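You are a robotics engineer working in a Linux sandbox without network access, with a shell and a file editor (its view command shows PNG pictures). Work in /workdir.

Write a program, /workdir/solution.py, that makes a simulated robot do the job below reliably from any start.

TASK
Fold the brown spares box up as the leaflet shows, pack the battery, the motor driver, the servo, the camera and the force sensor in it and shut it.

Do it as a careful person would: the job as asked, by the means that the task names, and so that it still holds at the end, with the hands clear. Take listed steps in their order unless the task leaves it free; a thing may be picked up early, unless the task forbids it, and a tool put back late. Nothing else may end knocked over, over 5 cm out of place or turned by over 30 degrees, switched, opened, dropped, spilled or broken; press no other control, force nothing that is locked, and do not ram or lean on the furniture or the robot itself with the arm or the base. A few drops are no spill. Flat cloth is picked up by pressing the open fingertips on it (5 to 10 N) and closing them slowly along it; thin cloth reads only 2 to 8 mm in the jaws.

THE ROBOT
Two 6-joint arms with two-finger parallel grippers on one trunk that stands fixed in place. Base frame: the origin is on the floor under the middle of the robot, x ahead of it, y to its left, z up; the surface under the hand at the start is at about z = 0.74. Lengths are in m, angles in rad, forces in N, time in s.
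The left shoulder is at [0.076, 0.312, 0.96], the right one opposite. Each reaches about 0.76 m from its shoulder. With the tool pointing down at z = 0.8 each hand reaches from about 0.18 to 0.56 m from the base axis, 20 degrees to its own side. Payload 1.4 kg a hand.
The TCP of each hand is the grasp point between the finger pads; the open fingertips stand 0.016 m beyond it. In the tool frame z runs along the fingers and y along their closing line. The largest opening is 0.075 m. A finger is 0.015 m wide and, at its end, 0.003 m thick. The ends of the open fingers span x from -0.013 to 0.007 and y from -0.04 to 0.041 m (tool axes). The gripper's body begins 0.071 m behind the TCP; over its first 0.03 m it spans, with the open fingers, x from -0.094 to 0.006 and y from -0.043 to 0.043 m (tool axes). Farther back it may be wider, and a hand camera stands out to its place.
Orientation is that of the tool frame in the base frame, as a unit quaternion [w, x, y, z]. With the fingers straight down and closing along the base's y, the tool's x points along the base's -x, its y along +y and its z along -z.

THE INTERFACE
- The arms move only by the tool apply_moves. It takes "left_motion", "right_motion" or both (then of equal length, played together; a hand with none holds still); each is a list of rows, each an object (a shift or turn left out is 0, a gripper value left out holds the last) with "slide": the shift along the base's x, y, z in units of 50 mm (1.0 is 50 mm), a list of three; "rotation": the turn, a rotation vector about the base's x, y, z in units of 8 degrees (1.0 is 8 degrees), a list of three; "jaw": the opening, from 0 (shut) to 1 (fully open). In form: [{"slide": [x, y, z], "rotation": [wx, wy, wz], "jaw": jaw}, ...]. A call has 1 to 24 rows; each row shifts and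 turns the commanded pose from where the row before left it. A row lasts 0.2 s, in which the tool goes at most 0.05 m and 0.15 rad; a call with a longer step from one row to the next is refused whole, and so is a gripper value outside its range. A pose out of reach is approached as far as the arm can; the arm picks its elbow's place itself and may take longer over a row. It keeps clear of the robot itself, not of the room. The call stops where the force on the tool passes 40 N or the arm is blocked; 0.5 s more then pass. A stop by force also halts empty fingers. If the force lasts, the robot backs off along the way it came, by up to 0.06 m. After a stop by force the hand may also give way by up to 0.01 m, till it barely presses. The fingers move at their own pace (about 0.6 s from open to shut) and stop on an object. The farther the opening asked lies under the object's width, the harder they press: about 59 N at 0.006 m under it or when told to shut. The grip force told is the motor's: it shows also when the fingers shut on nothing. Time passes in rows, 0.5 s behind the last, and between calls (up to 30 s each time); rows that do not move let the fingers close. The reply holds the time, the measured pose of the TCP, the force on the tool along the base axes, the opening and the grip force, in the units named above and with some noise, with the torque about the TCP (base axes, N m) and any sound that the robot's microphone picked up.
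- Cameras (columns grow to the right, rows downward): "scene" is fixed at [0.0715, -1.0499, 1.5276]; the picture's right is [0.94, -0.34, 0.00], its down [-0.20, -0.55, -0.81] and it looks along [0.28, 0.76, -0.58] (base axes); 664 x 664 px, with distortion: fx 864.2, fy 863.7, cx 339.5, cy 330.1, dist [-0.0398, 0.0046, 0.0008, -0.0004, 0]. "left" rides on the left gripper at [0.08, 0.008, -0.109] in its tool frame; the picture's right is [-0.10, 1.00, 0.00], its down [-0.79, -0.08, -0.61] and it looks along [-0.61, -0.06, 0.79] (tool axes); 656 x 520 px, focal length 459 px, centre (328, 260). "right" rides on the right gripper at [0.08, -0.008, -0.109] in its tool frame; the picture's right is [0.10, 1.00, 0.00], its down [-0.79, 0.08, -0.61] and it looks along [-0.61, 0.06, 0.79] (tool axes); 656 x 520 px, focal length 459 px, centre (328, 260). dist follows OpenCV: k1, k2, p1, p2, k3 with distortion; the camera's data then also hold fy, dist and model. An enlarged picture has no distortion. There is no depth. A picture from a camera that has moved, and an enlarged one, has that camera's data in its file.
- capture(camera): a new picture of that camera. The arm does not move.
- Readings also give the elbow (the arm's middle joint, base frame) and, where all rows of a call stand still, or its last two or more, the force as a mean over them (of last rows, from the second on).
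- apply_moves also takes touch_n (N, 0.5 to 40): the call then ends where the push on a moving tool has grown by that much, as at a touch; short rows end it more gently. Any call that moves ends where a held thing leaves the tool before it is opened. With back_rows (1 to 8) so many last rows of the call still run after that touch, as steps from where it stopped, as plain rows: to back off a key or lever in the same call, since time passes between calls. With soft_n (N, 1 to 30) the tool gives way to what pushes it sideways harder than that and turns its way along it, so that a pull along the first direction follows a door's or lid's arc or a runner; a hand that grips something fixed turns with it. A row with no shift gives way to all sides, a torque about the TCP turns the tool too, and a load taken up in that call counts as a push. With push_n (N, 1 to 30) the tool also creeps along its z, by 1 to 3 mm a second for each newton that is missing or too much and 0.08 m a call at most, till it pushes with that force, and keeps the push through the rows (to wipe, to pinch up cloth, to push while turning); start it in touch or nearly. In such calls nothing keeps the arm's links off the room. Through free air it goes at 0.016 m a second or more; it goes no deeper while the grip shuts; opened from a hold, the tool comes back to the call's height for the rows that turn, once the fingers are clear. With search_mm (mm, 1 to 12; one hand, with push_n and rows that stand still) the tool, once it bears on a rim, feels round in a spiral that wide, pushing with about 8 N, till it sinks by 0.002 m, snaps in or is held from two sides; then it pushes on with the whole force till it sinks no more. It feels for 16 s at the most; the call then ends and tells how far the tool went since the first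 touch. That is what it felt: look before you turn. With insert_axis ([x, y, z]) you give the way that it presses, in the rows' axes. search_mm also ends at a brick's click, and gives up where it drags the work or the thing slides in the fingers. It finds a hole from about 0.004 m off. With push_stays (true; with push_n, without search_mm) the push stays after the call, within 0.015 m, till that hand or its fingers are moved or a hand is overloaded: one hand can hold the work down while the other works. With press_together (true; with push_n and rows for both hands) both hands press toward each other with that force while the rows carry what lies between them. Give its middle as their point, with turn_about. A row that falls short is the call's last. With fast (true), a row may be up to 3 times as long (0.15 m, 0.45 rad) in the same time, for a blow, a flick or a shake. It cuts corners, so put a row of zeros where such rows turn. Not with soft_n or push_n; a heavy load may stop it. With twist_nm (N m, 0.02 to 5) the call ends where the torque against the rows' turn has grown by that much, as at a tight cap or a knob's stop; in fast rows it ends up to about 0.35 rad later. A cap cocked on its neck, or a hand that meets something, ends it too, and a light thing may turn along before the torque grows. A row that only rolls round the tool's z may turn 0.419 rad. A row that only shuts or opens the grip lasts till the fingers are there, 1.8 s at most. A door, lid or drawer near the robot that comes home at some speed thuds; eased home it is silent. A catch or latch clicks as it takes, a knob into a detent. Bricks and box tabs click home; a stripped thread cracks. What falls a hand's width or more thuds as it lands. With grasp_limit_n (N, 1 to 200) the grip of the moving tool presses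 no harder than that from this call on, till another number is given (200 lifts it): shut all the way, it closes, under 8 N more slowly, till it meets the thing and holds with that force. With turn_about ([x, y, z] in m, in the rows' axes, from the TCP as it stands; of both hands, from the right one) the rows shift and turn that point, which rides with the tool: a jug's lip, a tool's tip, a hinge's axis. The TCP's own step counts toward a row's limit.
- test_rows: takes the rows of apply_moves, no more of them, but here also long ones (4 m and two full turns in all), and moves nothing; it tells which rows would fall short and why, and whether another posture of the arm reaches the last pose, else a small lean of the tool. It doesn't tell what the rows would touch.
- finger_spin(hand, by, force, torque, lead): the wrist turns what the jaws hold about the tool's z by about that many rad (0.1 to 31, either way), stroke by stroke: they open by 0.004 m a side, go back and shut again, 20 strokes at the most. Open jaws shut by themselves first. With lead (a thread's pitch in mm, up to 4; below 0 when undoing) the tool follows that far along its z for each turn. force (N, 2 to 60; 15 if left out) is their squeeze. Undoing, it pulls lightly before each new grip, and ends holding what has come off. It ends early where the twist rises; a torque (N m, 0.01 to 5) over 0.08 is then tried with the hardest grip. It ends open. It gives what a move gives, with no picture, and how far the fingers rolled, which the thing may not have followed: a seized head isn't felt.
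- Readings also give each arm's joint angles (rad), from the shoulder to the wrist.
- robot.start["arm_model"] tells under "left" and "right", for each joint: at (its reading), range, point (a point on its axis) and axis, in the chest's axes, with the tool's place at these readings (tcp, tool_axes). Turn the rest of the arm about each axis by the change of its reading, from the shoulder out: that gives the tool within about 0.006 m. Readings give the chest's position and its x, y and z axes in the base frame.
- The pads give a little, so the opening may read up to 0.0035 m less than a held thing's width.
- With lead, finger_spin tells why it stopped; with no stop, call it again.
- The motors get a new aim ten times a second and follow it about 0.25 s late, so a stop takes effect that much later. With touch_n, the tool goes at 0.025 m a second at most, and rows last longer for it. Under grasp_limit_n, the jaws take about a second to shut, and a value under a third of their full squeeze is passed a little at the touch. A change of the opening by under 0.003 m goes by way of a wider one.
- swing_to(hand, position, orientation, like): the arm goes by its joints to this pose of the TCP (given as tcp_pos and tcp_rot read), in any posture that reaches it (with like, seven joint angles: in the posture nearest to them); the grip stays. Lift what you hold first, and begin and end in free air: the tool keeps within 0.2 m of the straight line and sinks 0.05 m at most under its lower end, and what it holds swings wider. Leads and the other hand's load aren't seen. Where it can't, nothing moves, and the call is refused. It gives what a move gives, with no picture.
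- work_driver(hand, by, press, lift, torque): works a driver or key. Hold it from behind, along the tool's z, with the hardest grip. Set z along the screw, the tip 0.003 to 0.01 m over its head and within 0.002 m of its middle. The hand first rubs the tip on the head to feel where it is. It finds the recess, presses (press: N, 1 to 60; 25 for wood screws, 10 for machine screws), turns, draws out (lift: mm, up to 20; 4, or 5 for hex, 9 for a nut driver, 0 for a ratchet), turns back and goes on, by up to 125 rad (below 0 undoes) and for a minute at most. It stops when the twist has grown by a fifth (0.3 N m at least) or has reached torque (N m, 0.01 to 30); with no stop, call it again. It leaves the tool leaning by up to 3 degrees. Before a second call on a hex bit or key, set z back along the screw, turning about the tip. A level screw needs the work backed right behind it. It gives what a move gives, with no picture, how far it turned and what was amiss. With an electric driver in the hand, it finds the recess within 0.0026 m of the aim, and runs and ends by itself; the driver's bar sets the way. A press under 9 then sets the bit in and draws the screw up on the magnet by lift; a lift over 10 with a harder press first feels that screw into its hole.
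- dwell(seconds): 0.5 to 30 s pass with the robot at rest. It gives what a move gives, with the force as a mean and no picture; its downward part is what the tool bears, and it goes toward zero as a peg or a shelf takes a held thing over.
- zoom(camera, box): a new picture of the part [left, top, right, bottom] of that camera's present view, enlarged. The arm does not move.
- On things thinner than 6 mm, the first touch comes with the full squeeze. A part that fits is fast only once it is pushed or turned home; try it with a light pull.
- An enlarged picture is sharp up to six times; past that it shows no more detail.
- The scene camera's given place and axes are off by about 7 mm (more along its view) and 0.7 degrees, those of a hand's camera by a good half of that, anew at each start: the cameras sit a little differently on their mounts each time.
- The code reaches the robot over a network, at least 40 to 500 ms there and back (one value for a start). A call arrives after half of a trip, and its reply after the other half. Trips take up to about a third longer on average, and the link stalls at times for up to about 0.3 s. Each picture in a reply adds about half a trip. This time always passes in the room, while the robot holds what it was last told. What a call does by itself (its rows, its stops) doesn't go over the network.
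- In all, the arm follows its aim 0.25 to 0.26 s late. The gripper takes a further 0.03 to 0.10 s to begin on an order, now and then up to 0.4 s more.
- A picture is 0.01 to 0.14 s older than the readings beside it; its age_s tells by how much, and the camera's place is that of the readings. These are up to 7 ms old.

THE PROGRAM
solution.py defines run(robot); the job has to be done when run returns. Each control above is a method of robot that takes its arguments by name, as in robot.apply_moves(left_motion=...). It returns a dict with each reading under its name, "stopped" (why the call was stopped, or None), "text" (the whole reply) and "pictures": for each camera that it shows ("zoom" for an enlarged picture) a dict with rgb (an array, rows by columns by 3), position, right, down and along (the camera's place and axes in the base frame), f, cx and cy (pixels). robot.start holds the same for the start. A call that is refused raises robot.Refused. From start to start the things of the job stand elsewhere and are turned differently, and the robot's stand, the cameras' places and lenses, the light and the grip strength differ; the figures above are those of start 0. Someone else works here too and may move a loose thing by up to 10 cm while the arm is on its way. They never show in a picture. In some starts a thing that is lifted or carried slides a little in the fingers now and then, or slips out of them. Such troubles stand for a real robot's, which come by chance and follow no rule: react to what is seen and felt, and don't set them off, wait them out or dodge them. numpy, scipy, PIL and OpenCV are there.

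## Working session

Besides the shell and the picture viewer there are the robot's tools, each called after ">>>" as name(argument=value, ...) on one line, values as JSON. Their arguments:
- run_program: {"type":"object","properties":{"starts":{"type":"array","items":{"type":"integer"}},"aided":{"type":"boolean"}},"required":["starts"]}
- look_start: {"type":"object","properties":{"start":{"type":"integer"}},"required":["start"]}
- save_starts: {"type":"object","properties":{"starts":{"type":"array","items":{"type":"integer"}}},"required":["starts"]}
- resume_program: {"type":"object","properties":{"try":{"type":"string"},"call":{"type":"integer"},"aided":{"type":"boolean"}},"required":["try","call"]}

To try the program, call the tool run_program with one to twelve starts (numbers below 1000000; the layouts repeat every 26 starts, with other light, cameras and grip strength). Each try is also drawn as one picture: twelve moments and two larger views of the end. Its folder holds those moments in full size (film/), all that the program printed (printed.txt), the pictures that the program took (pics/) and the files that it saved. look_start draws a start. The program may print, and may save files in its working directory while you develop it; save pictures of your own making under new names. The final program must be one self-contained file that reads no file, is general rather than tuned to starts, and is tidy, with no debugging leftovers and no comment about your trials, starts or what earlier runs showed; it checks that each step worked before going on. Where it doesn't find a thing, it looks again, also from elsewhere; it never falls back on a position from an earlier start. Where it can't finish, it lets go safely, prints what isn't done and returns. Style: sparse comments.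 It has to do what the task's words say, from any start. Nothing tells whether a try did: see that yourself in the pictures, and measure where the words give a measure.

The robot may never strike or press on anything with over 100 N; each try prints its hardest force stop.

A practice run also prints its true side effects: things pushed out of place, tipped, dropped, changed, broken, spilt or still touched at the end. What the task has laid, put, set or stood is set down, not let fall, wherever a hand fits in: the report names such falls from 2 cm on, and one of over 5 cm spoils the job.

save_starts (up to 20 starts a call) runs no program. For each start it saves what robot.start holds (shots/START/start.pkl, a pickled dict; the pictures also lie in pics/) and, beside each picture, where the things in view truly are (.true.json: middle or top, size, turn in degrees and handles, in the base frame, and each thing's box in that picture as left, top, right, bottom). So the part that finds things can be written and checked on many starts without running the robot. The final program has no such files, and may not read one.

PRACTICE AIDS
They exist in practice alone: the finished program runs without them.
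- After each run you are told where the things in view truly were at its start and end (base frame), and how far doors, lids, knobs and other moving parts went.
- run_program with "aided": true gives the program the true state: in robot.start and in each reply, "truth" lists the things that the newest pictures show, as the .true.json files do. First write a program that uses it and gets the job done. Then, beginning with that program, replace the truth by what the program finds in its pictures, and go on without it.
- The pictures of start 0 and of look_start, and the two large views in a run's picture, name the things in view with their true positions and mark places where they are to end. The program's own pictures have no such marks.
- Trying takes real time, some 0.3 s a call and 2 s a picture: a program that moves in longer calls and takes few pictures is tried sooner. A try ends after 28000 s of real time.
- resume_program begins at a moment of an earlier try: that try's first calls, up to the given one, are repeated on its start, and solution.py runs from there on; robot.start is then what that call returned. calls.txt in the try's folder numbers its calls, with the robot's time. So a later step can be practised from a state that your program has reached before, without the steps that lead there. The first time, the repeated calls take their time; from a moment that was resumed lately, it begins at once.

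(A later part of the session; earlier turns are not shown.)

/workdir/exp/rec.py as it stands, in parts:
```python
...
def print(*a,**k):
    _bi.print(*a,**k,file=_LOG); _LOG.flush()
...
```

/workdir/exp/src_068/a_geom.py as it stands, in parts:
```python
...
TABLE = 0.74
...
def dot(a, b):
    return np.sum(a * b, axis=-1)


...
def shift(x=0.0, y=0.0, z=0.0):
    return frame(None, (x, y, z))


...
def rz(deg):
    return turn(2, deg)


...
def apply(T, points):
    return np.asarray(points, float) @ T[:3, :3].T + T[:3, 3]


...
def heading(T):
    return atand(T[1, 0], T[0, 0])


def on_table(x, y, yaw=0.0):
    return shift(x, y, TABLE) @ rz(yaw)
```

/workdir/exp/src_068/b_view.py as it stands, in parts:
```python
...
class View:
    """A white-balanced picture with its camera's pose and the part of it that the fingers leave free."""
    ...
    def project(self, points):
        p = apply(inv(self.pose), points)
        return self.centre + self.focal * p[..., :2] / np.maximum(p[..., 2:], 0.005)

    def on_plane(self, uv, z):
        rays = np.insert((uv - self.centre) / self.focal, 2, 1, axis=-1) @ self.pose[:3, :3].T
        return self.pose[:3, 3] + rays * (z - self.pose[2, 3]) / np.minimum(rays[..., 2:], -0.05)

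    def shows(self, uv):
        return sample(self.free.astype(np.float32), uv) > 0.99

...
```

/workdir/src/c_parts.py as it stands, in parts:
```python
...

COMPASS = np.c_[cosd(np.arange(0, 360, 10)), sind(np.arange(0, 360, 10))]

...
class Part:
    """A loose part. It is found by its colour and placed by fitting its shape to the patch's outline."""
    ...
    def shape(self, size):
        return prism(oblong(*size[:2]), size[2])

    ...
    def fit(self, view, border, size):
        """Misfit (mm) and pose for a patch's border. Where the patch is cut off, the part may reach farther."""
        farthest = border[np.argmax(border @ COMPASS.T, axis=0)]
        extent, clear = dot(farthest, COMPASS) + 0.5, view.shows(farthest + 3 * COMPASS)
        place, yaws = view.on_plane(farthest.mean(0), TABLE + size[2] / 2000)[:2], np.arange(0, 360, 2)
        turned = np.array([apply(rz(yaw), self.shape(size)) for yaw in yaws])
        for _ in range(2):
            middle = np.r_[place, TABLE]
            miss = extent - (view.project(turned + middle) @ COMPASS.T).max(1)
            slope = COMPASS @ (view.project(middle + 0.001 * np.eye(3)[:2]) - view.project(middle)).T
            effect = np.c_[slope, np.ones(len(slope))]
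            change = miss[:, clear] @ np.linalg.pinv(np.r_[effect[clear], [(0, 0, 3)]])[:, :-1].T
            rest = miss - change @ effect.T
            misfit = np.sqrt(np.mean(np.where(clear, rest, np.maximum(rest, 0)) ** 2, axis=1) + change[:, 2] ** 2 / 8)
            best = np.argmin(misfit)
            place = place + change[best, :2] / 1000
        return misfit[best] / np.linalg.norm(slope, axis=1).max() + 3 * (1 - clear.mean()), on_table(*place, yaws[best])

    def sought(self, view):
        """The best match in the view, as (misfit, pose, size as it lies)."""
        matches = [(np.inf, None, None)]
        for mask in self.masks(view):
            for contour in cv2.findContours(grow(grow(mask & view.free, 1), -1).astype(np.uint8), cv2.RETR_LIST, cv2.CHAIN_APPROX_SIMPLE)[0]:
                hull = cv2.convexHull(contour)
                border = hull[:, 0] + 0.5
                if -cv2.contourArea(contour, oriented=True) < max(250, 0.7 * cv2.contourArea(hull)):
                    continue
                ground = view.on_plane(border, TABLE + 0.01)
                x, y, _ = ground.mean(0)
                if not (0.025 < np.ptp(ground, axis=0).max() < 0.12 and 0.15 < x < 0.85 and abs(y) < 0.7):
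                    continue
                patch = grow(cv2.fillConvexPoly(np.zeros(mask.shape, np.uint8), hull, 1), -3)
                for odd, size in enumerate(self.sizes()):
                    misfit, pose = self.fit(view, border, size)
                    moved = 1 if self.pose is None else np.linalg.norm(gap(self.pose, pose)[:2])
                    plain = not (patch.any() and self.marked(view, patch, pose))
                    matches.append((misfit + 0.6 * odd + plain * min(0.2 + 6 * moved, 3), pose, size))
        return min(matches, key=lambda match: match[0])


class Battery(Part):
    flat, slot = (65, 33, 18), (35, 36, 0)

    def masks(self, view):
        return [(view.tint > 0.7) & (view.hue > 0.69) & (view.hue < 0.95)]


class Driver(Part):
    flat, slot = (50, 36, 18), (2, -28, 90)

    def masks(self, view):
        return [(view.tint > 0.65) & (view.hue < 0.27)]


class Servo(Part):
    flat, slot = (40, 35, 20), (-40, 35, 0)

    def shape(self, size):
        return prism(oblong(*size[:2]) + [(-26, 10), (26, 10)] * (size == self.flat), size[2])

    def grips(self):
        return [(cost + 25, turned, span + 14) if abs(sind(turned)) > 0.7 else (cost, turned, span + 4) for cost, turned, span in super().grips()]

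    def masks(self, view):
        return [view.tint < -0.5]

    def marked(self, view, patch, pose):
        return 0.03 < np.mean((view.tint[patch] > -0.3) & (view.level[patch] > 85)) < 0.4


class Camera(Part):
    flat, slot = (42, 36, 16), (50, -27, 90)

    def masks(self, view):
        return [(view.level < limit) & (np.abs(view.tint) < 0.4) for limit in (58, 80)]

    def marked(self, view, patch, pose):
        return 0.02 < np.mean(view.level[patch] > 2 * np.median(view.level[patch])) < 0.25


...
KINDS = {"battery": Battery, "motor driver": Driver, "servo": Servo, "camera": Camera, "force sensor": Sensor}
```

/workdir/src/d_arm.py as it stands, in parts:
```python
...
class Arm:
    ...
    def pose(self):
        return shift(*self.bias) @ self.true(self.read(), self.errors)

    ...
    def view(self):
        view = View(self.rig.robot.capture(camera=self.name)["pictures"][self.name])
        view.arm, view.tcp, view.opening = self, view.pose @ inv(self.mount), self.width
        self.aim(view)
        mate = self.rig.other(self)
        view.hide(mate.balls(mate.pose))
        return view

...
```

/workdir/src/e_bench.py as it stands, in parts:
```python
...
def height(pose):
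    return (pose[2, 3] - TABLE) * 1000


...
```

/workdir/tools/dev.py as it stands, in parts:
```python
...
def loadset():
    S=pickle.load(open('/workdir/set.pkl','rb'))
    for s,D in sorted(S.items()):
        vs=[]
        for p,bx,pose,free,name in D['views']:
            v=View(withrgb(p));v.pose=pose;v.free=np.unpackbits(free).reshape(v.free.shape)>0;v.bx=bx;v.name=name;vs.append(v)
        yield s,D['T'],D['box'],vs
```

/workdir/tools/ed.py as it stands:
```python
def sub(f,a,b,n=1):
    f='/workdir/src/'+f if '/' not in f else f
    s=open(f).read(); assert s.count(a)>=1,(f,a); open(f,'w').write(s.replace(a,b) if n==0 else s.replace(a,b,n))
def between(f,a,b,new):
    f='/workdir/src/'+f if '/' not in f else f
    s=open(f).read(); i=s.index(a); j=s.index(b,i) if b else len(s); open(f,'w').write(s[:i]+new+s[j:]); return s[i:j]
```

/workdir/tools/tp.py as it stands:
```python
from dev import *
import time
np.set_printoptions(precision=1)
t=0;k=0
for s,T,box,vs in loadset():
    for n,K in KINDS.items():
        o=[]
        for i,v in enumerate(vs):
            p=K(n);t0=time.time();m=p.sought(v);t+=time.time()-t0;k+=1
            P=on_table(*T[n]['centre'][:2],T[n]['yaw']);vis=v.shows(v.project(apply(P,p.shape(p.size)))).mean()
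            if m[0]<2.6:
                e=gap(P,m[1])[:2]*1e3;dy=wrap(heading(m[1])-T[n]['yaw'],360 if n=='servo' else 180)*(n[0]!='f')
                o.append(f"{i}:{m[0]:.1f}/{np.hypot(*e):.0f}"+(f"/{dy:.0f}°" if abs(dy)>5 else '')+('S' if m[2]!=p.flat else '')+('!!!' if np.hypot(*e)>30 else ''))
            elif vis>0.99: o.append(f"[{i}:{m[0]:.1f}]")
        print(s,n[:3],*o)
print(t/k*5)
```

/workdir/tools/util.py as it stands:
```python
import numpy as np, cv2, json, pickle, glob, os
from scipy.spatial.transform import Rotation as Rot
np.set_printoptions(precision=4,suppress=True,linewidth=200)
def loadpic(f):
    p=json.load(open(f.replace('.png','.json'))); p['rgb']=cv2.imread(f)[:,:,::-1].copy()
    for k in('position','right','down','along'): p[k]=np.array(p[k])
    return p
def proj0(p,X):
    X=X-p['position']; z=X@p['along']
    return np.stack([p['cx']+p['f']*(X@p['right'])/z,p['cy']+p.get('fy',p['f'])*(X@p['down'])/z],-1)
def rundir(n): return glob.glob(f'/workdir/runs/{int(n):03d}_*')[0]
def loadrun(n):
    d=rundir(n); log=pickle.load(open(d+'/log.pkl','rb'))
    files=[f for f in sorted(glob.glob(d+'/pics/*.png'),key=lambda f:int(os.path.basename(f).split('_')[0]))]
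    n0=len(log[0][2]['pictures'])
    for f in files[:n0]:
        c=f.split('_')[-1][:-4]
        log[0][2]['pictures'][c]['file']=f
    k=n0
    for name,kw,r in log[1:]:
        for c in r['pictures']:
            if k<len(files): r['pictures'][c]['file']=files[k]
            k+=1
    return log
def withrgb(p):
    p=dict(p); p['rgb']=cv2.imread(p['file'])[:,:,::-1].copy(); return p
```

```bash
cd /workdir && ./py - <<'E'
from ed import *
between('c_parts.py',"        place, yaws = view.on_plane","    def sought(",'''        place, yaws = view.on_plane(farthest.mean(0), TABLE + size[2] / 2000) - (0, 0, size[2] / 2000), np.arange(0, 360, 2)
        turned = np.array([apply(rz(yaw), self.shape(size)) for yaw in yaws])
        for flatness in (10, FLAT):
            miss = extent - (view.project(turned + place) @ COMPASS.T).max(1)
            slope = COMPASS @ (view.project(place + 0.001 * np.eye(3)) - view.project(place)).T
            effect = np.c_[slope, np.ones(len(slope))]
            change = miss[:, clear] @ np.linalg.pinv(np.r_[effect[clear], [(0, 0, flatness, 0), (0, 0, 0, 3)]])[:, :-2].T
            rest = miss - change @ effect.T
            misfit = np.sqrt(np.mean(np.where(clear, rest, np.maximum(rest, 0)) ** 2, axis=1) + change[:, 2:] ** 2 @ (0.02, 0.12))
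            best = np.argmin(misfit)
            place = place + change[best, :3] / 1000
        return misfit[best] / np.linalg.norm(slope, axis=1).max() + 3 * (1 - clear.mean()), shift(*place) @ rz(yaws[best])

''')
sub('c_parts.py',"COMPASS = ","FLAT = 0.4\nCOMPASS = ")
E
cat > tools/tz.py <<'E'
from dev import *
import dev
np.set_printoptions(precision=1)
# fit sizes + pixel offset per kind with z fixed
data={n:[] for n in KINDS}
_fit=Part.fit
for s,T,box,vs in loadset():
    for n,K in KINDS.items():
        for i,v in enumerate(vs):
            rec=[]
            def f(s_,view,border,size): r=_fit(s_,view,border,size);rec.append((r[1],border));return r
            Part.fit=f;p=K(n);m=p.sought(v)
            if m[0]<1.5 and m[2]==p.flat:
                border=[b for q,b in rec if q is m[1]][0];far=border[np.argmax(border@COMPASS.T,axis=0)]
                if v.shows(far+3*COMPASS).all():
                    w=View.__new__(View);w.pose,w.centre,w.focal=v.pose,v.centre,v.focal
                    data[n].append((w,dot(far,COMPASS)+.5,m[1],i))
from scipy.sparse import lil_matrix
for n,D in data.items():
    p=KINDS[n](n)
    print(n,len(D),'z close',np.array([height(d[2]) for d in D if d[3]>13]),'z far',np.percentile([height(d[2]) for d in D if d[3]<14],[10,50,90]))
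    def res(x):
        return np.concatenate([e-x[3]-(w.project(apply(shift(*q[:2]/1e3)@on_table(*P[:2,3],heading(P)+q[2]),p.shape(tuple(x[:3])) if n not in('servo','force sensor') else p.shape(p.flat)*x[:3]/p.flat))@COMPASS.T).max(0) for (w,e,P,i),q in zip(D,x[4:].reshape(-1,3))])
    r=least_squares(res,np.r_[p.flat,0,np.zeros(3*len(D))].astype(float),max_nfev=15);print('   ',r.x[:4],np.std(r.fun))
E
./py tools/tz.py
```

```text
battery 27 z close [ 0.  0.  0.  0.  0.  0.  0. -0.  0.  0.  0.] z far [0. 0. 0.]
    [65.1 32.6 14.8 -1.1] 0.579676654729056
motor driver 21 z close [0.] z far [-0.  0.  0.]
    [50.  35.8 15.5 -1.1] 0.4780889278918969
servo 30 z close [0. 0. 0. 0. 0. 0. 0. 0. 0. 0. 0.] z far [0. 0. 0.]
    [42.5 34.7 18.7 -2. ] 0.7380718585778016
camera 39 z close [0. 0. 0. 0. 0. 0. 0. 0. 0. 0.] z far [0. 0. 0.]
    [41.6 35.5 13.3 -0.6] 0.7062376928446105
force sensor 25 z close [0. 0. 0. 0. 0. 0. 0. 0. 0. 0.] z far [0. 0. 0.]
    [44.7 45.4 18.4 -0.3] 1.274307997783309
```

```bash
cd /workdir && ./py - <<'E'
from ed import *
between('c_parts.py',"        for flatness in (10, FLAT):","        return misfit[best] /",'''        for flatness in (10, FLAT):
            miss = extent - (view.project(turned + place) @ COMPASS.T).max(1)
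            slope = COMPASS @ (view.project(place + 0.001 * np.eye(3)[:2]) - view.project(place)).T
            sight = view.pose[:3, 3] - place
            effect = np.c_[slope, (extent - COMPASS @ view.project(place)) / sight[2] / 1000, np.ones(len(slope))]
            change = miss[:, clear] @ np.linalg.pinv(np.r_[effect[clear], [(0, 0, flatness, 0), (0, 0, 0, 3)]])[:, :-2].T
            rest = miss - change @ effect.T
            misfit = np.sqrt(np.mean(np.where(clear, rest, np.maximum(rest, 0)) ** 2, axis=1) + change[:, 2:] ** 2 @ (0.02, 0.12))
            best = np.argmin(misfit)
            place = place + change[best, :3] @ [(1, 0, 0), (0, 1, 0), sight / sight[2]] / 1000
''')
sub('c_parts.py',"dot(farthest, COMPASS) + 0.5,","dot(farthest, COMPASS) + 1.5,")
sub('c_parts.py',"(65, 33, 18)","(65, 33, 15)");sub('c_parts.py',"(50, 36, 18)","(50, 36, 15.5)");sub('c_parts.py',"(42, 36, 16)","(42, 36, 13.5)");sub('c_parts.py',"(40, 35, 20)","(41, 34, 18.5)")
sub('c_parts.py',"(-26, 10), (26, 10)","(-27, 10), (27, 10)")
E
sed -i 's/dot(far,COMPASS)+.5/dot(far,COMPASS)+1.5/' tools/tz.py; ./py tools/tz.py; ./py tools/tp.py | awk '{print}' | grep -E "!!!|\[|S"; ./py tools/tp.py | grep -E "bat|for" | head -14
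```

```text
battery 27 z close [-0.4  0.5  0.4 -0.3 -1.9 -0.5 -1.4  0.5 -0.3 -0.6 -0.8] z far [-2.9 -1.3  0.2]
    [65.1 32.6 14.8 -0.1] 0.5796766547332994
motor driver 21 z close [0.2] z far [-1.4 -0.4  0.7]
    [50.  35.8 15.5 -0.1] 0.47808892789194113
servo 30 z close [ 0.1 -0.   1.   1.5  0.6  1.6  2.1  2.7  1.5  0.6  2.7] z far [-2.8 -0.7  0.3]
    [42.  34.9 18.7 -1. ] 0.6761131163638795
camera 39 z close [ 1.6 -2.3 -1.7 -1.1 -0.5 -1.2  2.1 -0.6 -3.2 -0.4] z far [-2.5 -1.   0.1]
    [41.7 35.3 13.1  0.3] 0.6552872229044018
force sensor 25 z close [ 3.8 -0.3  5.6 -1.4  5.3  5.3 -0.4  7.8  4.  -1.1] z far [-1.4  0.2  3.3]
    [45.  44.2 19.2  0. ] 1.3634252153849231
3 for 0:1.7/4 6:0.9/5 13:2.5/548!!! 15:0.8/6
4 for [0:5.2] [2:4.1] 6:0.4/13
9 ser 3:0.3/4 [12:inf] 13:0.8/3 16:0.3/3 17:1.6/3
10 cam 0:2.3/507/-23°!!! 1:0.3/10 3:0.3/10 5:1.1/10 9:0.4/12 11:0.3/11 17:0.2/11
0 bat 0:1.7/5 6:0.3/6 10:1.9/7 12:1.9/5/6° 14:0.3/5 15:0.3/4
0 for 0:0.6/3 2:0.9/4 6:0.6/4 12:0.5/3 15:1.2/5
1 bat 0:1.8/7 6:1.3/10
1 for
2 bat 0:0.7/8 2:1.3/7 4:1.2/8 6:1.0/4 8:0.3/7 12:0.6/8 14:0.3/9
2 for 0:0.7/6 10:0.7/5 15:0.5/1
3 bat 0:0.5/0 2:0.7/2 12:0.4/2 14:0.4/3
3 for 0:1.7/4 6:0.9/5 13:2.5/548!!! 15:0.8/6
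4 bat 0:2.2/7 6:0.4/4
4 for [0:5.2] [2:4.1] 6:0.4/13
5 bat 0:0.5/7 2:1.6/5 6:1.8/9 10:0.9/11 14:0.2/9
5 for 0:0.8/8 15:0.5/10
6 bat 0:0.5/4 2:1.3/3 6:0.7/2 10:0.3/4 14:0.2/2
6 for 0:0.5/0 6:1.0/2 12:0.9/4 15:0.6/3
```

```bash
cd /workdir && wc -l src/* exp/rec.py exp/main.py && cat mk && cat src/a_geom.py src/b_view.py
```

```text
   121 src/a_geom.py
    91 src/b_view.py
   341 src/c_box.py
   159 src/c_parts.py
   266 src/d_arm.py
   249 src/e_bench.py
   148 src/f_move.py
   385 src/g_fold.py
   152 src/h_job.py
    81 exp/rec.py
     1 exp/main.py
  1994 total
#!/bin/bash
# mk NAME [RUNDIRPREFIX CALL]
cat src/[a-y]_*.py exp/$1.py exp/rec.py > solution.py
[ -n "$2" ] && python3 - <<P >> solution.py
import pickle,glob,base64
S=pickle.load(open(glob.glob('runs/$2*')[0]+'/states.pkl','rb'))
print('_CALL=$3;_STATE=',base64.b64encode(S[$3]))
P
python3 -m py_compile solution.py
"""Folds the brown spares box, packs the five parts in it and shuts it."""
import contextlib
import itertools
import re

import cv2
import numpy as np
from scipy.optimize import least_squares

TABLE = 0.74
CARD = 0.003
ROW = 0.2


class Failed(Exception):
    pass


# Frames: 4 x 4 matrices, angles in degrees, mm() takes millimetres.

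def unit(v):
    v = np.asarray(v, float)
    return v / (np.linalg.norm(v, axis=-1, keepdims=True) + 1e-12)


def dot(a, b):
    return np.sum(a * b, axis=-1)


def sind(deg):
    return np.sin(np.radians(deg))


def cosd(deg):
    return np.cos(np.radians(deg))


def atand(y, x):
    return np.degrees(np.arctan2(y, x))


def wrap(deg, period=360):
    return (deg + period / 2) % period - period / 2


def expm(w):
    return cv2.Rodrigues(np.array(w, float))[0]


def logm(R):
    v = np.array([R[2, 1] - R[1, 2], R[0, 2] - R[2, 0], R[1, 0] - R[0, 1]]) / 2
    s, c = np.linalg.norm(v), (np.trace(R) - 1) / 2
    if s < 1e-6:
        return v if c > 0 else cv2.Rodrigues(np.ascontiguousarray(R))[0].ravel()
    return v * np.arctan2(s, c) / s


def frame(R=None, p=(0, 0, 0)):
    T = np.eye(4)
    if R is not None:
        T[:3, :3] = R
    T[:3, 3] = p
    return T


def shift(x=0.0, y=0.0, z=0.0):
    return frame(None, (x, y, z))


def mm(x=0.0, y=0.0, z=0.0):
    return frame(None, (x / 1000, y / 1000, z / 1000))


def turn(axis, deg):
    c, s = cosd(deg), sind(deg)
    i, j = (axis + 1) % 3, (axis + 2) % 3
    T = np.eye(4)
    T[i, i], T[i, j], T[j, i], T[j, j] = c, -s, s, c
    return T


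def rx(deg):
    return turn(0, deg)


def ry(deg):
    return turn(1, deg)


def rz(deg):
    return turn(2, deg)


def inv(T):
    return frame(T[:3, :3].T, -T[:3, :3].T @ T[:3, 3])


def apply(T, points):
    return np.asarray(points, float) @ T[:3, :3].T + T[:3, 3]


def gap(A, B):
    return np.r_[B[:3, 3] - A[:3, 3], logm(B[:3, :3] @ A[:3, :3].T)]


def nudged(T, step):
    return frame(expm(step[3:]) @ T[:3, :3], T[:3, 3] + step[:3])


def blend(A, B, s):
    return nudged(A, s * gap(A, B))


def heading(T):
    return atand(T[1, 0], T[0, 0])


def on_table(x, y, yaw=0.0):
    return shift(x, y, TABLE) @ rz(yaw)


# Pictures

FINGER = np.array([(7, 0, 1), (7, 3, 1), (-6, 0, 1), (-6, 3, 1), (7, 22, -55), (7, 22, -95), (7, 0, -95), (-62, 0, -95)])


def sample(image, uv):
    flat = (np.reshape(uv, (len(uv), -1, 2)) - 0.5).astype(np.float32)
    return cv2.remap(image, flat, None, cv2.INTER_LINEAR).reshape(np.shape(uv)[:-1] + image.shape[2:])


def blur(image, sigma):
    return cv2.GaussianBlur(image.astype(np.float32), (0, 0), sigma)


def grow(mask, radius):
    disc = cv2.getStructuringElement(cv2.MORPH_ELLIPSE, (2 * abs(radius) + 1,) * 2)
    return (cv2.dilate if radius > 0 else cv2.erode)(mask.astype(np.uint8), disc) > 0


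class View:
    """A white-balanced picture with its camera's pose and the part of it that the fingers leave free."""

    def __init__(self, picture):
        rgb = np.ascontiguousarray(picture["rgb"], np.uint8)
        self.focal = np.array([picture["f"], picture.get("fy", picture["f"])], float)
        self.centre = np.array([picture["cx"], picture["cy"]], float)
        if picture.get("dist") is not None:
            lens = np.r_[np.c_[np.diag(self.focal), self.centre], [[0, 0, 1]]]
            rgb = cv2.undistort(rgb, lens, np.array(picture["dist"], float))
        u, _, v = np.linalg.svd(np.c_[picture["right"], picture["down"], picture["along"]])
        self.pose = frame(u @ v, picture["position"])
        rgb = blur(rgb, 0.8) + 1
        level = rgb.mean(2)
        grey = (np.ptp(rgb, axis=2) < 0.2 * level) & (level > 70) & (level < 245)
        cast = np.median(rgb[grey] / level[grey, None], axis=0) if grey.sum() > 2000 else 1
        self.rgb = (rgb / cast).astype(np.float32)
        red, green, blue = np.moveaxis(self.rgb, 2, 0)
        self.level = self.rgb.mean(2)
        self.warmth = red - blue
        self.hue = (green - blue) / np.maximum(self.warmth, 1)
        self.tint = self.warmth / self.level
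        self.brown = (self.tint > 0.25) & (self.tint < 0.95) & (self.hue > 0.35) & (self.hue < 0.76) & (self.warmth > 14)
        self.free = np.zeros(level.shape, bool)
        self.free[3:-3, 3:-3] = True

    def project(self, points):
        p = apply(inv(self.pose), points)
        return self.centre + self.focal * p[..., :2] / np.maximum(p[..., 2:], 0.005)

    def on_plane(self, uv, z):
        rays = np.insert((uv - self.centre) / self.focal, 2, 1, axis=-1) @ self.pose[:3, :3].T
        return self.pose[:3, 3] + rays * (z - self.pose[2, 3]) / np.minimum(rays[..., 2:], -0.05)

    def shows(self, uv):
        return sample(self.free.astype(np.float32), uv) > 0.99

    def outline(self, points, hull=True):
        corners = np.clip((self.project(points) - 0.5) * 8, -1e6, 1e6).astype(np.int32)
        return cv2.fillPoly(np.zeros(self.free.shape, np.uint8), [cv2.convexHull(corners) if hull else corners], 1, shift=3) > 0

    def hide_hand(self, tip, opening):
        for side in (1, -1):
            finger = (FINGER + (0, opening / 2, 0)) * (1, side, 1) / 1000
            self.free &= ~grow(self.outline(apply(tip, finger)), 5)
        body = np.array(list(itertools.product((-95, 12), (-90, 90), (-80, -120)))) / 1000
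        self.free &= ~self.outline(apply(tip, body))

    def hide(self, balls):
        covered = np.zeros(self.free.shape, np.uint8)
        for ball, depth in zip(balls, apply(inv(self.pose), balls[:, :3])[:, 2]):
            pixel = self.project(ball[:3])
            if depth > 0.03 and np.abs(pixel).max() < 3000:
                cv2.circle(covered, tuple(map(int, pixel)), int(self.focal[0] * (1.2 * ball[3] + 0.003) / depth), 1, -1)
        self.free &= covered == 0

    def fingertip(self, guess):
        """Pixel of the fingertip near the guess, or None where its ground is not plain and light."""
        left, top = int(guess[0]) - 45, int(guess[1]) - 45
        red = cv2.resize(self.rgb[top:top + 100, left:left + 90, 0], None, fx=4, fy=4, interpolation=cv2.INTER_CUBIC)
        dark, light = np.percentile(red[-40:], 10), np.percentile(red[:160], 30)
        _, parts = cv2.connectedComponents((red < (dark + light) / 2).astype(np.uint8))
        if light < 1.6 * dark or not parts[-1].any():
            return None
        finger = parts == np.argmax(np.bincount(parts[-1])[1:]) + 1
        widths = finger.sum(1) / 4
        row = np.argmax(widths >= 2.5)
        if not 4 < row < 315 or not 23 < widths[row + 80] < 33 or not 8 < widths[row + 24] < 16:
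            return None
        return np.array([left + (np.nonzero(finger[row:row + 8])[1].mean() + 0.5) / 4, top + row / 4])
```

```bash
cd /workdir && cat src/c_box.py
```

```text
# The blank, in mm from the middle of its base, y toward the lid.

class Panel:
    def __init__(self, name, parent, hinge, facing, outline):
        self.name, self.parent = name, parent
        self.hinge = mm(*hinge) @ rz(facing)
        self.outline = np.array(outline, float)
        if cv2.contourArea(self.outline.astype(np.float32), oriented=True) < 0:
            self.outline = self.outline[::-1]
        self.width = ((self.outline - hinge) @ self.hinge[:2, 0]).max()


def symmetric(*half):
    return list(half) + [(-x, y) for x, y in half[::-1]]


def cut_blank():
    panels = [
        Panel("base", None, (0, 0), 0, symmetric((91.5, -86.5), (91.5, 86.5))),
        Panel("front wall", "base", (0, -86.5), -90, symmetric((93, -134.5), (93, -92), (91.5, -86.5))),
        Panel("wall top", "front wall", (0, -134.5), -90, symmetric((89, -141.4), (89, -134.5))),
        Panel("inner wall", "wall top", (0, -141.4), -90,
              symmetric((33, -187.5), (35, -190.5), (67, -190.5), (68.5, -187.5), (86.3, -187.5), (89, -141.4))),
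        Panel("back wall", "base", (0, 86.5), 90, symmetric((91.5, 86.5), (91.5, 134.5))),
        Panel("lid", "back wall", (0, 134.5), 90, symmetric((87.3, 134.5), (87.3, 297.7))),
        Panel("flap", "lid", (0, 297.7), 90, symmetric((82, 297.7), (70.5, 337.5))),
    ]
    for side, s in (("right", 1), ("left", -1)):
        for name, parent, (x, y), facing, outline in (
            ("side", "base", (91.5, 0), 90 - 90 * s, [(91.5, -83.3), (139.5, -83.3), (139.5, 83.3), (91.5, 83.3)]),
            ("front ear", f"{side} side", (116, -83.3), -90,
             [(95, -83.3), (95, -143.3), (128, -143.3), (137.6, -123.7), (137.6, -83.3)]),
            ("back ear", f"{side} side", (116, 83.3), 90,
             [(95, 83.3), (137.6, 83.3), (137.6, 119), (128, 138.5), (95, 138.5)]),
            ("wing", "lid", (87.3, 230), 90 - 90 * s,
             [(87.3, 141), (95, 142.3), (102, 147.5), (110, 157), (118, 168), (127, 185), (127, 275.5), (87.3, 291)]),
        ):
            panels.append(Panel(f"{side} {name}", parent, (s * x, y), facing, np.array(outline) * (s, 1)))
    return {panel.name: panel for panel in panels}


PANELS = cut_blank()
PANELS["inner wall"].width -= 3
NAMES = list(PANELS)
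SLOTS = [np.array([(x, -82.6), (x, -77.6), (x + 37, -77.6), (x + 37, -82.6)]) for x in (-69, 32)]
SHEET_CORNER, SHEET_SCALE = np.array([-150, -200]), 4


def draw_sheet():
    sheet = np.full((550 * SHEET_SCALE, 300 * SHEET_SCALE), 255, np.uint8)
    for number, outline in [*enumerate(panel.outline for panel in PANELS.values()), *((255, slot) for slot in SLOTS)]:
        corners = np.round(((outline - SHEET_CORNER) * SHEET_SCALE - 0.5) * 8).astype(np.int32)
        cv2.fillPoly(sheet, [corners], number, shift=3)
    return sheet


SHEET = draw_sheet()


def panel_at(flat):
    cell = np.clip((flat[..., :2] * 1000 - SHEET_CORNER) * SHEET_SCALE, 0, np.array(SHEET.shape[::-1]) - 1).astype(int)
    return SHEET[cell[..., 1], cell[..., 0]]


def trace_rims():
    rows = []
    for number, outline in [*enumerate(panel.outline for panel in PANELS.values()), *((0, slot) for slot in SLOTS)]:
        for a, b in zip(outline, np.roll(outline, -1, axis=0)):
            count = int(np.linalg.norm(b - a) / 4.5)
            dx, dy = unit(b - a)
            rows += [(number, *(a + (b - a) * (i + 0.5) / count) / 1000, 0, dy, -dx, 0) for i in range(count)]
    rows = np.array(rows)
    return rows[:, 0].astype(int), rows[:, 1:4], rows[:, 4:]


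def chain(name):
    return chain(PANELS[name].parent) + [name] if PANELS[name].parent else []


RIM_PANEL, RIM, RIM_OUT = trace_rims()
RIM_NEXT = panel_at(RIM + 0.0008 * RIM_OUT)
RIM_CUT = RIM_NEXT == 255
FRONT = ("front wall", "wall top", "inner wall")
FRONT_EARS = ("left front ear", "right front ear")
RIM_COVERED = (np.isin(RIM_PANEL, [NAMES.index(name) for name in ("base", "inner wall", *FRONT_EARS)]) & RIM_CUT)
OUTLINE, ON_CARD, SCORED, FAINT = range(4)
CARRIES = np.array([[hinge in chain(name) for hinge in NAMES] for name in NAMES])
GRID = np.array([(x, y, 0) for x in range(-135, 136, 10) for y in range(-185, 336, 10)]) / 1000
GRID = GRID[panel_at(GRID) < 255]


class Box:
    """Pose and crease angles of the blank, kept up to date by fitting its edges to pictures."""

    locked = False

    def __init__(self, pose):
        self.pose = pose
        self.angle = dict.fromkeys(NAMES, 0.0)
        self.doubt = dict.fromkeys(NAMES, 0.1)
        self.unseen = set()

    def expect(self, name, angle, doubt):
        self.angle[name], self.doubt[name] = angle, doubt
        (self.unseen.add if doubt > 2.5 else self.unseen.discard)(name)

    def lock(self):
        self.locked = True
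        for name in (*FRONT, *FRONT_EARS, "left side", "right side"):
            self.expect(name, {"wall top": 79, "inner wall": 100}.get(name, 90), 0.1)

    def middle(self, name):
        return apply(self.frame(name), np.r_[PANELS[name].outline.mean(0) / 1000, 0])

    def frames(self, changed=()):
        angle = {**self.angle, **dict(changed)}
        frames = {None: self.pose @ shift(z=CARD / 2)}
        for name, panel in PANELS.items():
            frames[name] = frames[panel.parent] @ panel.hinge @ ry(-angle[name]) @ inv(panel.hinge)
        return np.array([frames[name] for name in NAMES])

    def frame(self, name, changed=()):
        return self.frames(changed)[NAMES.index(name)]

    def hinge(self, name):
        """Frame on a crease: x toward the unfolded panel, z to the side that it folds to."""
        return self.frame(PANELS[name].parent) @ PANELS[name].hinge

    def cloud(self, changed=(), without=()):
        flat, owner = np.r_[GRID, RIM[::2]], np.r_[panel_at(GRID), RIM_PANEL[::2]]
        T = self.frames(changed)[owner]
        points = np.einsum("nij,nj->ni", T[:, :3, :3], flat) + T[:, :3, 3]
        return points[~np.isin(owner, [NAMES.index(name) for name in without])]

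    def edges(self, view, changed=(), among=None):
        """Edge points that the view should show: panel, point, pixel, normal, width in pixels, kind."""
        frames, eye = self.frames(changed), view.pose[:3, 3]
        index = np.arange(len(RIM)) if among is None else np.flatnonzero(among[RIM_PANEL])
        owner, T, cut = RIM_PANEL[index], frames[RIM_PANEL[index]], RIM_CUT[index]
        middle = np.einsum("nij,nj->ni", T[:, :3, :3], RIM[index]) + T[:, :3, 3]
        out, face = np.einsum("nij,nj->ni", T[:, :3, :3], RIM_OUT[index]), T[:, :3, 2]
        sight = unit(eye - middle)
        along, facing = np.cross(face, out), dot(face, sight)
        across = unit(np.cross(along, sight))
        across *= np.sign(dot(across, out))[:, None]
        other = np.where(cut, owner, RIM_NEXT[index])
        next_face = frames[other, :3, 2]
        scored = (other > owner) & (facing > 0.3) & (dot(next_face, sight) > 0.1)
        corner = (face + next_face) / np.maximum(1 + dot(face, next_face), 0.5)[:, None]
        lift = CARD / 2 * np.where((cut | scored)[:, None], corner * np.sign(facing)[:, None], across)
        point = middle + lift
        uv = view.project(point)
        normal = unit((view.project(point + 0.001 * along) - uv)[:, ::-1] * (1, -1))
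        normal *= np.sign(dot(normal, view.project(point + 0.001 * across) - uv))[:, None]
        far = np.where(cut[:, None], middle - lift, point + 0.004 * out * scored[:, None])
        band = np.maximum(dot(view.project(far) - uv, normal), 0)
        beyond = middle + across * (np.abs(dot(lift, across)) + 0.001)[:, None]
        hidden, backed = np.zeros((2, len(index)), bool)
        for number, panel in enumerate(frames):
            source, targets = apply(inv(panel), eye), apply(inv(panel), [point, beyond])
            reach = source[2] / (source[2] - targets[..., 2:] + 1e-12)
            hit = (panel_at(source + reach * (targets - source)) == number) & (owner != number) & (reach[..., 0] > 0)
            hidden |= hit[0] & (reach[0, :, 0] < 1)
            backed |= hit[1]
        kind = np.select([scored, ~backed, band > 1], [SCORED, OUTLINE, ON_CARD], FAINT)
        keep = ~hidden & (cut | (kind != FAINT)) & ((np.abs(facing) > 0.04) | (band > 3))
        keep &= ~(scored & np.isin(other, [NAMES.index("wall top"), NAMES.index("inner wall")]))
        keep &= ~(RIM_COVERED[index] & self.locked)
        if among is not None:
            keep &= scored | among[other]
        keep &= view.shows(uv) & view.shows(uv + normal * (band[:, None] + 3))
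        return [values[keep] for values in (np.minimum(owner, other), point, uv, normal, band, kind)]

    @staticmethod
    def contrast(view, uv, normal, band, kind, reach):
        """How much each place along each normal looks like a scored line, or like an edge with its fluted cut face."""
        steps = np.arange(-reach, reach + 1)[None, :, None, None]
        beside = np.linspace(-7.5, 7.5, 6)[None, None, :, None] * (normal[:, ::-1] * (1, -1))[:, None, None]

        def read(image, *offsets):
            places = (uv[:, None, None] + (steps + np.reshape(offset, (-1, 1, 1, 1))) * normal[:, None, None] for offset in offsets)
            return np.array([sample(image, place + beside) for place in places])

        inside, face, end, outside = read(view.warmth, -1.5, 1.5, band - 1.5, band + 1.5).mean(3)
        drop = 0.6 * (inside - face) + np.where(kind == ON_CARD, -0.5, 0.4)[:, None] * (end - outside)
        lines = read(view.level, -3, 0.3 * band, 0.7 * band, band + 3)
        flutes = np.tensordot((-0.5, 0.5, 0.5, -0.5), lines.std(3) / (lines.mean(3) + 20), 1)
        wide = np.clip(band[:, None] / 3 - 1, 0, 1)
        edge = np.minimum(drop / (np.maximum(inside, 0) + 15) + wide * flutes, 1.03 - wide + 3 * flutes)
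        shades = lines.mean(3)
        step = np.abs(shades[0] - shades[3]) - 0.5 * np.abs(shades[0] + shades[3] - shades[1] - shades[2])
        edge = np.maximum(edge, np.minimum(1.5 * step / (shades[0] + 20), 0.25) * ((kind != OUTLINE) & (band < 3))[:, None])
        left, middle, right = read(view.level, -band, 0, band).mean(3)
        valley = np.minimum((left + right) / 2 - middle, 2 * (np.minimum(left, right) - middle)) / (middle + 1)
        shown = view.shows(uv[:, None] + steps[..., 0] * normal[:, None])
        return shown * np.where((kind == SCORED)[:, None], 2.8 * valley * (inside > 14) * (valley < 0.2), edge)

    def sure(self):
        return CARRIES @ np.array([self.doubt[name] > 2.5 for name in NAMES]) == 0

    def search_pose(self, view, spread, swing):
        opened = {name: min(angle, 60) for name, angle in self.angle.items() if self.doubt[name] > 2.5}
        _, point, _, normal, _, kind = self.edges(view, opened, self.sure())
        if len(kind) < 10:
            return
        card = blur(view.brown & view.free, 4) / (blur(view.free, 4) + 1e-3)
        slope = -10 * np.dstack(np.gradient(card)[::-1]) * view.free[..., None]
        dark = cv2.morphologyEx(blur(np.log(view.level), 2.5), cv2.MORPH_BLACKHAT, np.ones((21, 21), np.uint8))
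        features = np.dstack([slope, np.clip(dark / 0.06 - 0.4, 0, 0.8) * (card > 0.6) * view.free]).astype(np.float32)
        due = np.c_[normal * (kind == OUTLINE)[:, None], np.choose(kind, (0.5, 1, 1, 0.5))]
        steps = np.arange(-int(spread / 0.003), int(spread / 0.003) + 1) * 0.003
        moves = np.array([(x, y, 0) for x in steps for y in steps])
        best, few = (0, self.pose), slice(None, None, 1 + len(kind) // 150)
        for yaw in np.arange(-int(swing / 1.5), int(swing / 1.5) + 1) * 1.5:
            turned = apply(self.pose @ rz(yaw) @ inv(self.pose), point[few])
            score = dot(sample(features, view.project(turned + moves[:, None])), due[few]).sum(1)
            score *= 1 - 0.1 * dot(moves, moves) / spread ** 2 - 0.1 * (yaw / swing) ** 2
            if score.max() > best[0]:
                best = (score.max(), shift(*moves[score.argmax()]) @ self.pose @ rz(yaw))
        self.pose = best[1]

    def search_angle(self, view, name, taken):
        """Tries all angles of a doubtful crease on the edges not taken yet and returns whether one stands out."""
        expected, number = self.angle[name], NAMES.index(name)
        tried = np.arange(-40 if "ear" in name else -6, 135, 2.0)
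        if name == "wall top" or self.doubt[name] < 5:
            tried = expected + np.arange(-3, 3.1, 0.25) * self.doubt[name]
        scores = -0.3 * np.log1p(((tried - expected) / self.doubt[name]) ** 2 / 2)
        for i, angle in enumerate(tried):
            owner, _, uv, normal, band, kind = self.edges(view, {name: angle}, CARRIES[:, number])
            if len(owner):
                seen = np.clip(self.contrast(view, uv, normal, band, kind, 3).max(1), 0, 0.3) - 0.13
                seen = np.where(sample(taken, uv) > 0.5, np.minimum(seen, 0.03), seen)
                scores[i] += np.where((owner == number) & (kind != FAINT), seen, np.maximum(seen, 0))[kind != SCORED].sum()
        self.angle[name] = tried[np.argmax(scores)]
        return scores.max() > scores[np.abs(tried - self.angle[name]) > 15].max(initial=-9) + 0.6

    def fit(self, view, spread=0.02, swing=6, camera=(0.002, 0.4), reaches=(12, 8, 5, 4, 3, 3)):
        """Fits box and camera to the view. Returns, for each panel, how many edge points were due and found."""
        if spread > 0.004:
            self.search_pose(view, spread, swing)
        doubts = np.array([self.doubt[name] for name in NAMES])
        sigma = np.r_[[camera[0]] * 3, np.radians([camera[1]] * 3), spread, spread, np.radians(np.r_[swing, doubts])]
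        moved, view.ambiguous = np.zeros(len(sigma)), []
        if doubts.max() > 2.5:
            self.refine(view, sigma, moved, reaches[:3], self.sure())
            taken = np.zeros(view.free.shape, np.float32)
            for _, _, uv, normal, _, kind in zip(*self.edges(view, among=self.sure())):
                ends = [tuple(map(int, uv + side * normal[::-1] * (1, -1))) for side in (-7, 7)]
                cv2.line(taken, *ends, int(kind == OUTLINE), 7)
            view.ambiguous = [name for name in NAMES if self.doubt[name] > 2.5 and not self.search_angle(view, name, taken)]
        due, found, view.covariance = self.refine(view, sigma, moved, reaches)
        for name, doubt in zip(NAMES, np.degrees(np.sqrt(np.diag(view.covariance)[9:]))):
            self.doubt[name] = min(self.doubt[name], max(doubt, 1.0))
        return due, found

    def silhouette(self, view):
        shape = np.zeros(view.free.shape, bool)
        for panel, T in zip(PANELS.values(), self.frames()):
            for z in (-CARD / 2, CARD / 2):
                shape |= view.outline(apply(T, np.insert(panel.outline / 1000, 2, z, axis=1)), hull=False)
        return shape

    def track(self, view, spread, swing):
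        """Fits to the view, searching more widely if need be. Returns whether the fit is to be believed."""
        before, tries, suspects = (self.pose, view.pose, dict(self.angle), dict(self.doubt)), [], []
        _, patches = cv2.connectedComponents(grow(view.brown, -2).astype(np.uint8))
        for reach, turning, doubting in ((spread, swing, False), (max(spread, 0.05), max(swing, 12), False), (0.03, 8, True)):
            self.pose, view.pose, self.angle = before[0], before[1], dict(before[2])
            self.doubt = {name: 10 if doubting and name in suspects else doubt for name, doubt in before[3].items()}
            due, found = self.fit(view, reach, turning)
            shape, bare = self.silhouette(view), (np.abs(view.tint) < 0.12) & (view.level > 100)
            wrong = grow(view.free & np.where(shape, bare, (patches > 0) & np.isin(patches, patches[shape])), -3).sum() / 4000
            score = found.sum() / (due.sum() + 5) - min(wrong, 0.25)
            seen = found @ CARRIES >= np.maximum(6, 0.5 * due @ CARRIES)
            tries.append((score - 0.01 * len(tries), seen, view.ambiguous, self.pose, view.pose, self.angle, self.doubt))
            amiss = ((found < 0.5 * due - 5) | (score < 0.7)) & [before[3][name] > 0.5 for name in NAMES]
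            suspects += itertools.compress(NAMES, amiss)
            if score > 0.85 and not amiss.any():
                break
        score, seen, ambiguous, *state = max(tries, key=lambda entry: entry[0])
        view.score = score, len(tries)
        self.pose, view.pose, self.angle, self.doubt = state if score > 0.52 else before
        for name, shown in zip(NAMES, seen & (score > 0.52)):
            if not shown:
                self.angle[name] = before[2][name]
            if shown and self.doubt[name] < 5 and not set(chain(name)[-1 - ("ear" in name):]) & set(ambiguous):
                self.unseen.discard(name)
            else:
                self.doubt[name] = before[3][name]
        return score > 0.52

    def refine(self, view, sigma, moved, reaches, among=None):
        due, found, weight = np.zeros(len(NAMES)), np.zeros(len(NAMES)), np.diag(sigma ** -2.0)
        for reach in reaches:
            owner, point, uv, normal, band, kind = self.edges(view, among=among)
            if len(owner) < 8:
                break
            contrast = self.contrast(view, uv, normal, band, kind, reach + 1)
            steps = np.arange(-reach, reach + 1)
            peak = np.argmax(contrast[:, 1:-1] * (1 - 0.4 * (steps / reach) ** 2), axis=1)
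            before, top, after = (contrast[np.arange(len(peak)), peak + i] for i in range(3))
            miss = steps[peak] + np.clip((after - before) / (2 * np.maximum(2 * top - before - after, 1e-3)), -1, 1)
            trust = np.where(kind >= SCORED, 0.25, 0.5) * np.clip(top / 0.15 - 0.7, 0, 1) / (1 + (miss / (0.45 * reach)) ** 2) ** 2
            pull = np.stack([dot(view.project(point + 1e-4 * axis) - uv, normal) for axis in np.eye(3)], axis=1) / 1e-4
            hinges = self.frames() @ np.array([panel.hinge for panel in PANELS.values()])
            folds = -dot(np.cross(point[:, None] - hinges[:, :3, 3], pull[:, None]), hinges[:, :3, 1]) * CARRIES[owner]
            J = np.c_[-pull, -np.cross(point - view.pose[:3, 3], pull),
                      pull[:, :2], np.cross(point - self.pose[:3, 3], pull)[:, 2], folds]
            weight = J.T @ (trust[:, None] * J) + np.diag(sigma ** -2.0)
            step = np.linalg.solve(weight, J.T @ (trust * miss) - moved / sigma ** 2)
            moved += step
            view.pose = nudged(view.pose, step[:6])
            self.pose = shift(*step[6:8]) @ self.pose @ rz(np.degrees(step[8]))
            for name, change in zip(NAMES, np.degrees(step[9:])):
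                self.angle[name] += change
            met = (top > 0.13) & (np.abs(miss) < 2 + (kind == SCORED))
            due, found = (np.bincount(owner[counted], minlength=len(NAMES)) for counted in (met | (kind != FAINT), met))
        return due, found, np.linalg.inv(weight)


def find_blank(views):
    """Rough pose of the flat blank from the brown in the views, and how well it fits."""
    cell, half = 0.005, 75
    ground = np.stack(np.meshgrid(np.arange(-0.2, 1.15, cell), np.arange(-0.8, 0.8, cell), [TABLE + CARD]), axis=-1)[:, :, 0]
    votes = np.zeros(ground.shape[:2], np.float32)
    for view in views:
        bare = ~view.brown & (view.level > 90)
        votes += sample((view.free * (view.brown - 0.6 * bare)).astype(np.float32), view.project(ground))
    votes = np.clip(votes, -0.8, 1)
    steps = np.arange(-half, half + 1) * cell
    patch = np.stack(np.meshgrid(steps, steps, [0]), axis=-1)[:, :, 0]
    best = (-1, None)
    for yaw in range(-180, 180, 3):
        shape = (panel_at(apply(rz(-yaw), patch)) < 255).astype(np.float32)
        _, score, _, (column, row) = cv2.minMaxLoc(cv2.matchTemplate(votes, shape / shape.sum(), cv2.TM_CCORR))
        if score > best[0]:
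            best = (score, on_table(*ground[row + half, column + half, :2], yaw))
    return best
```

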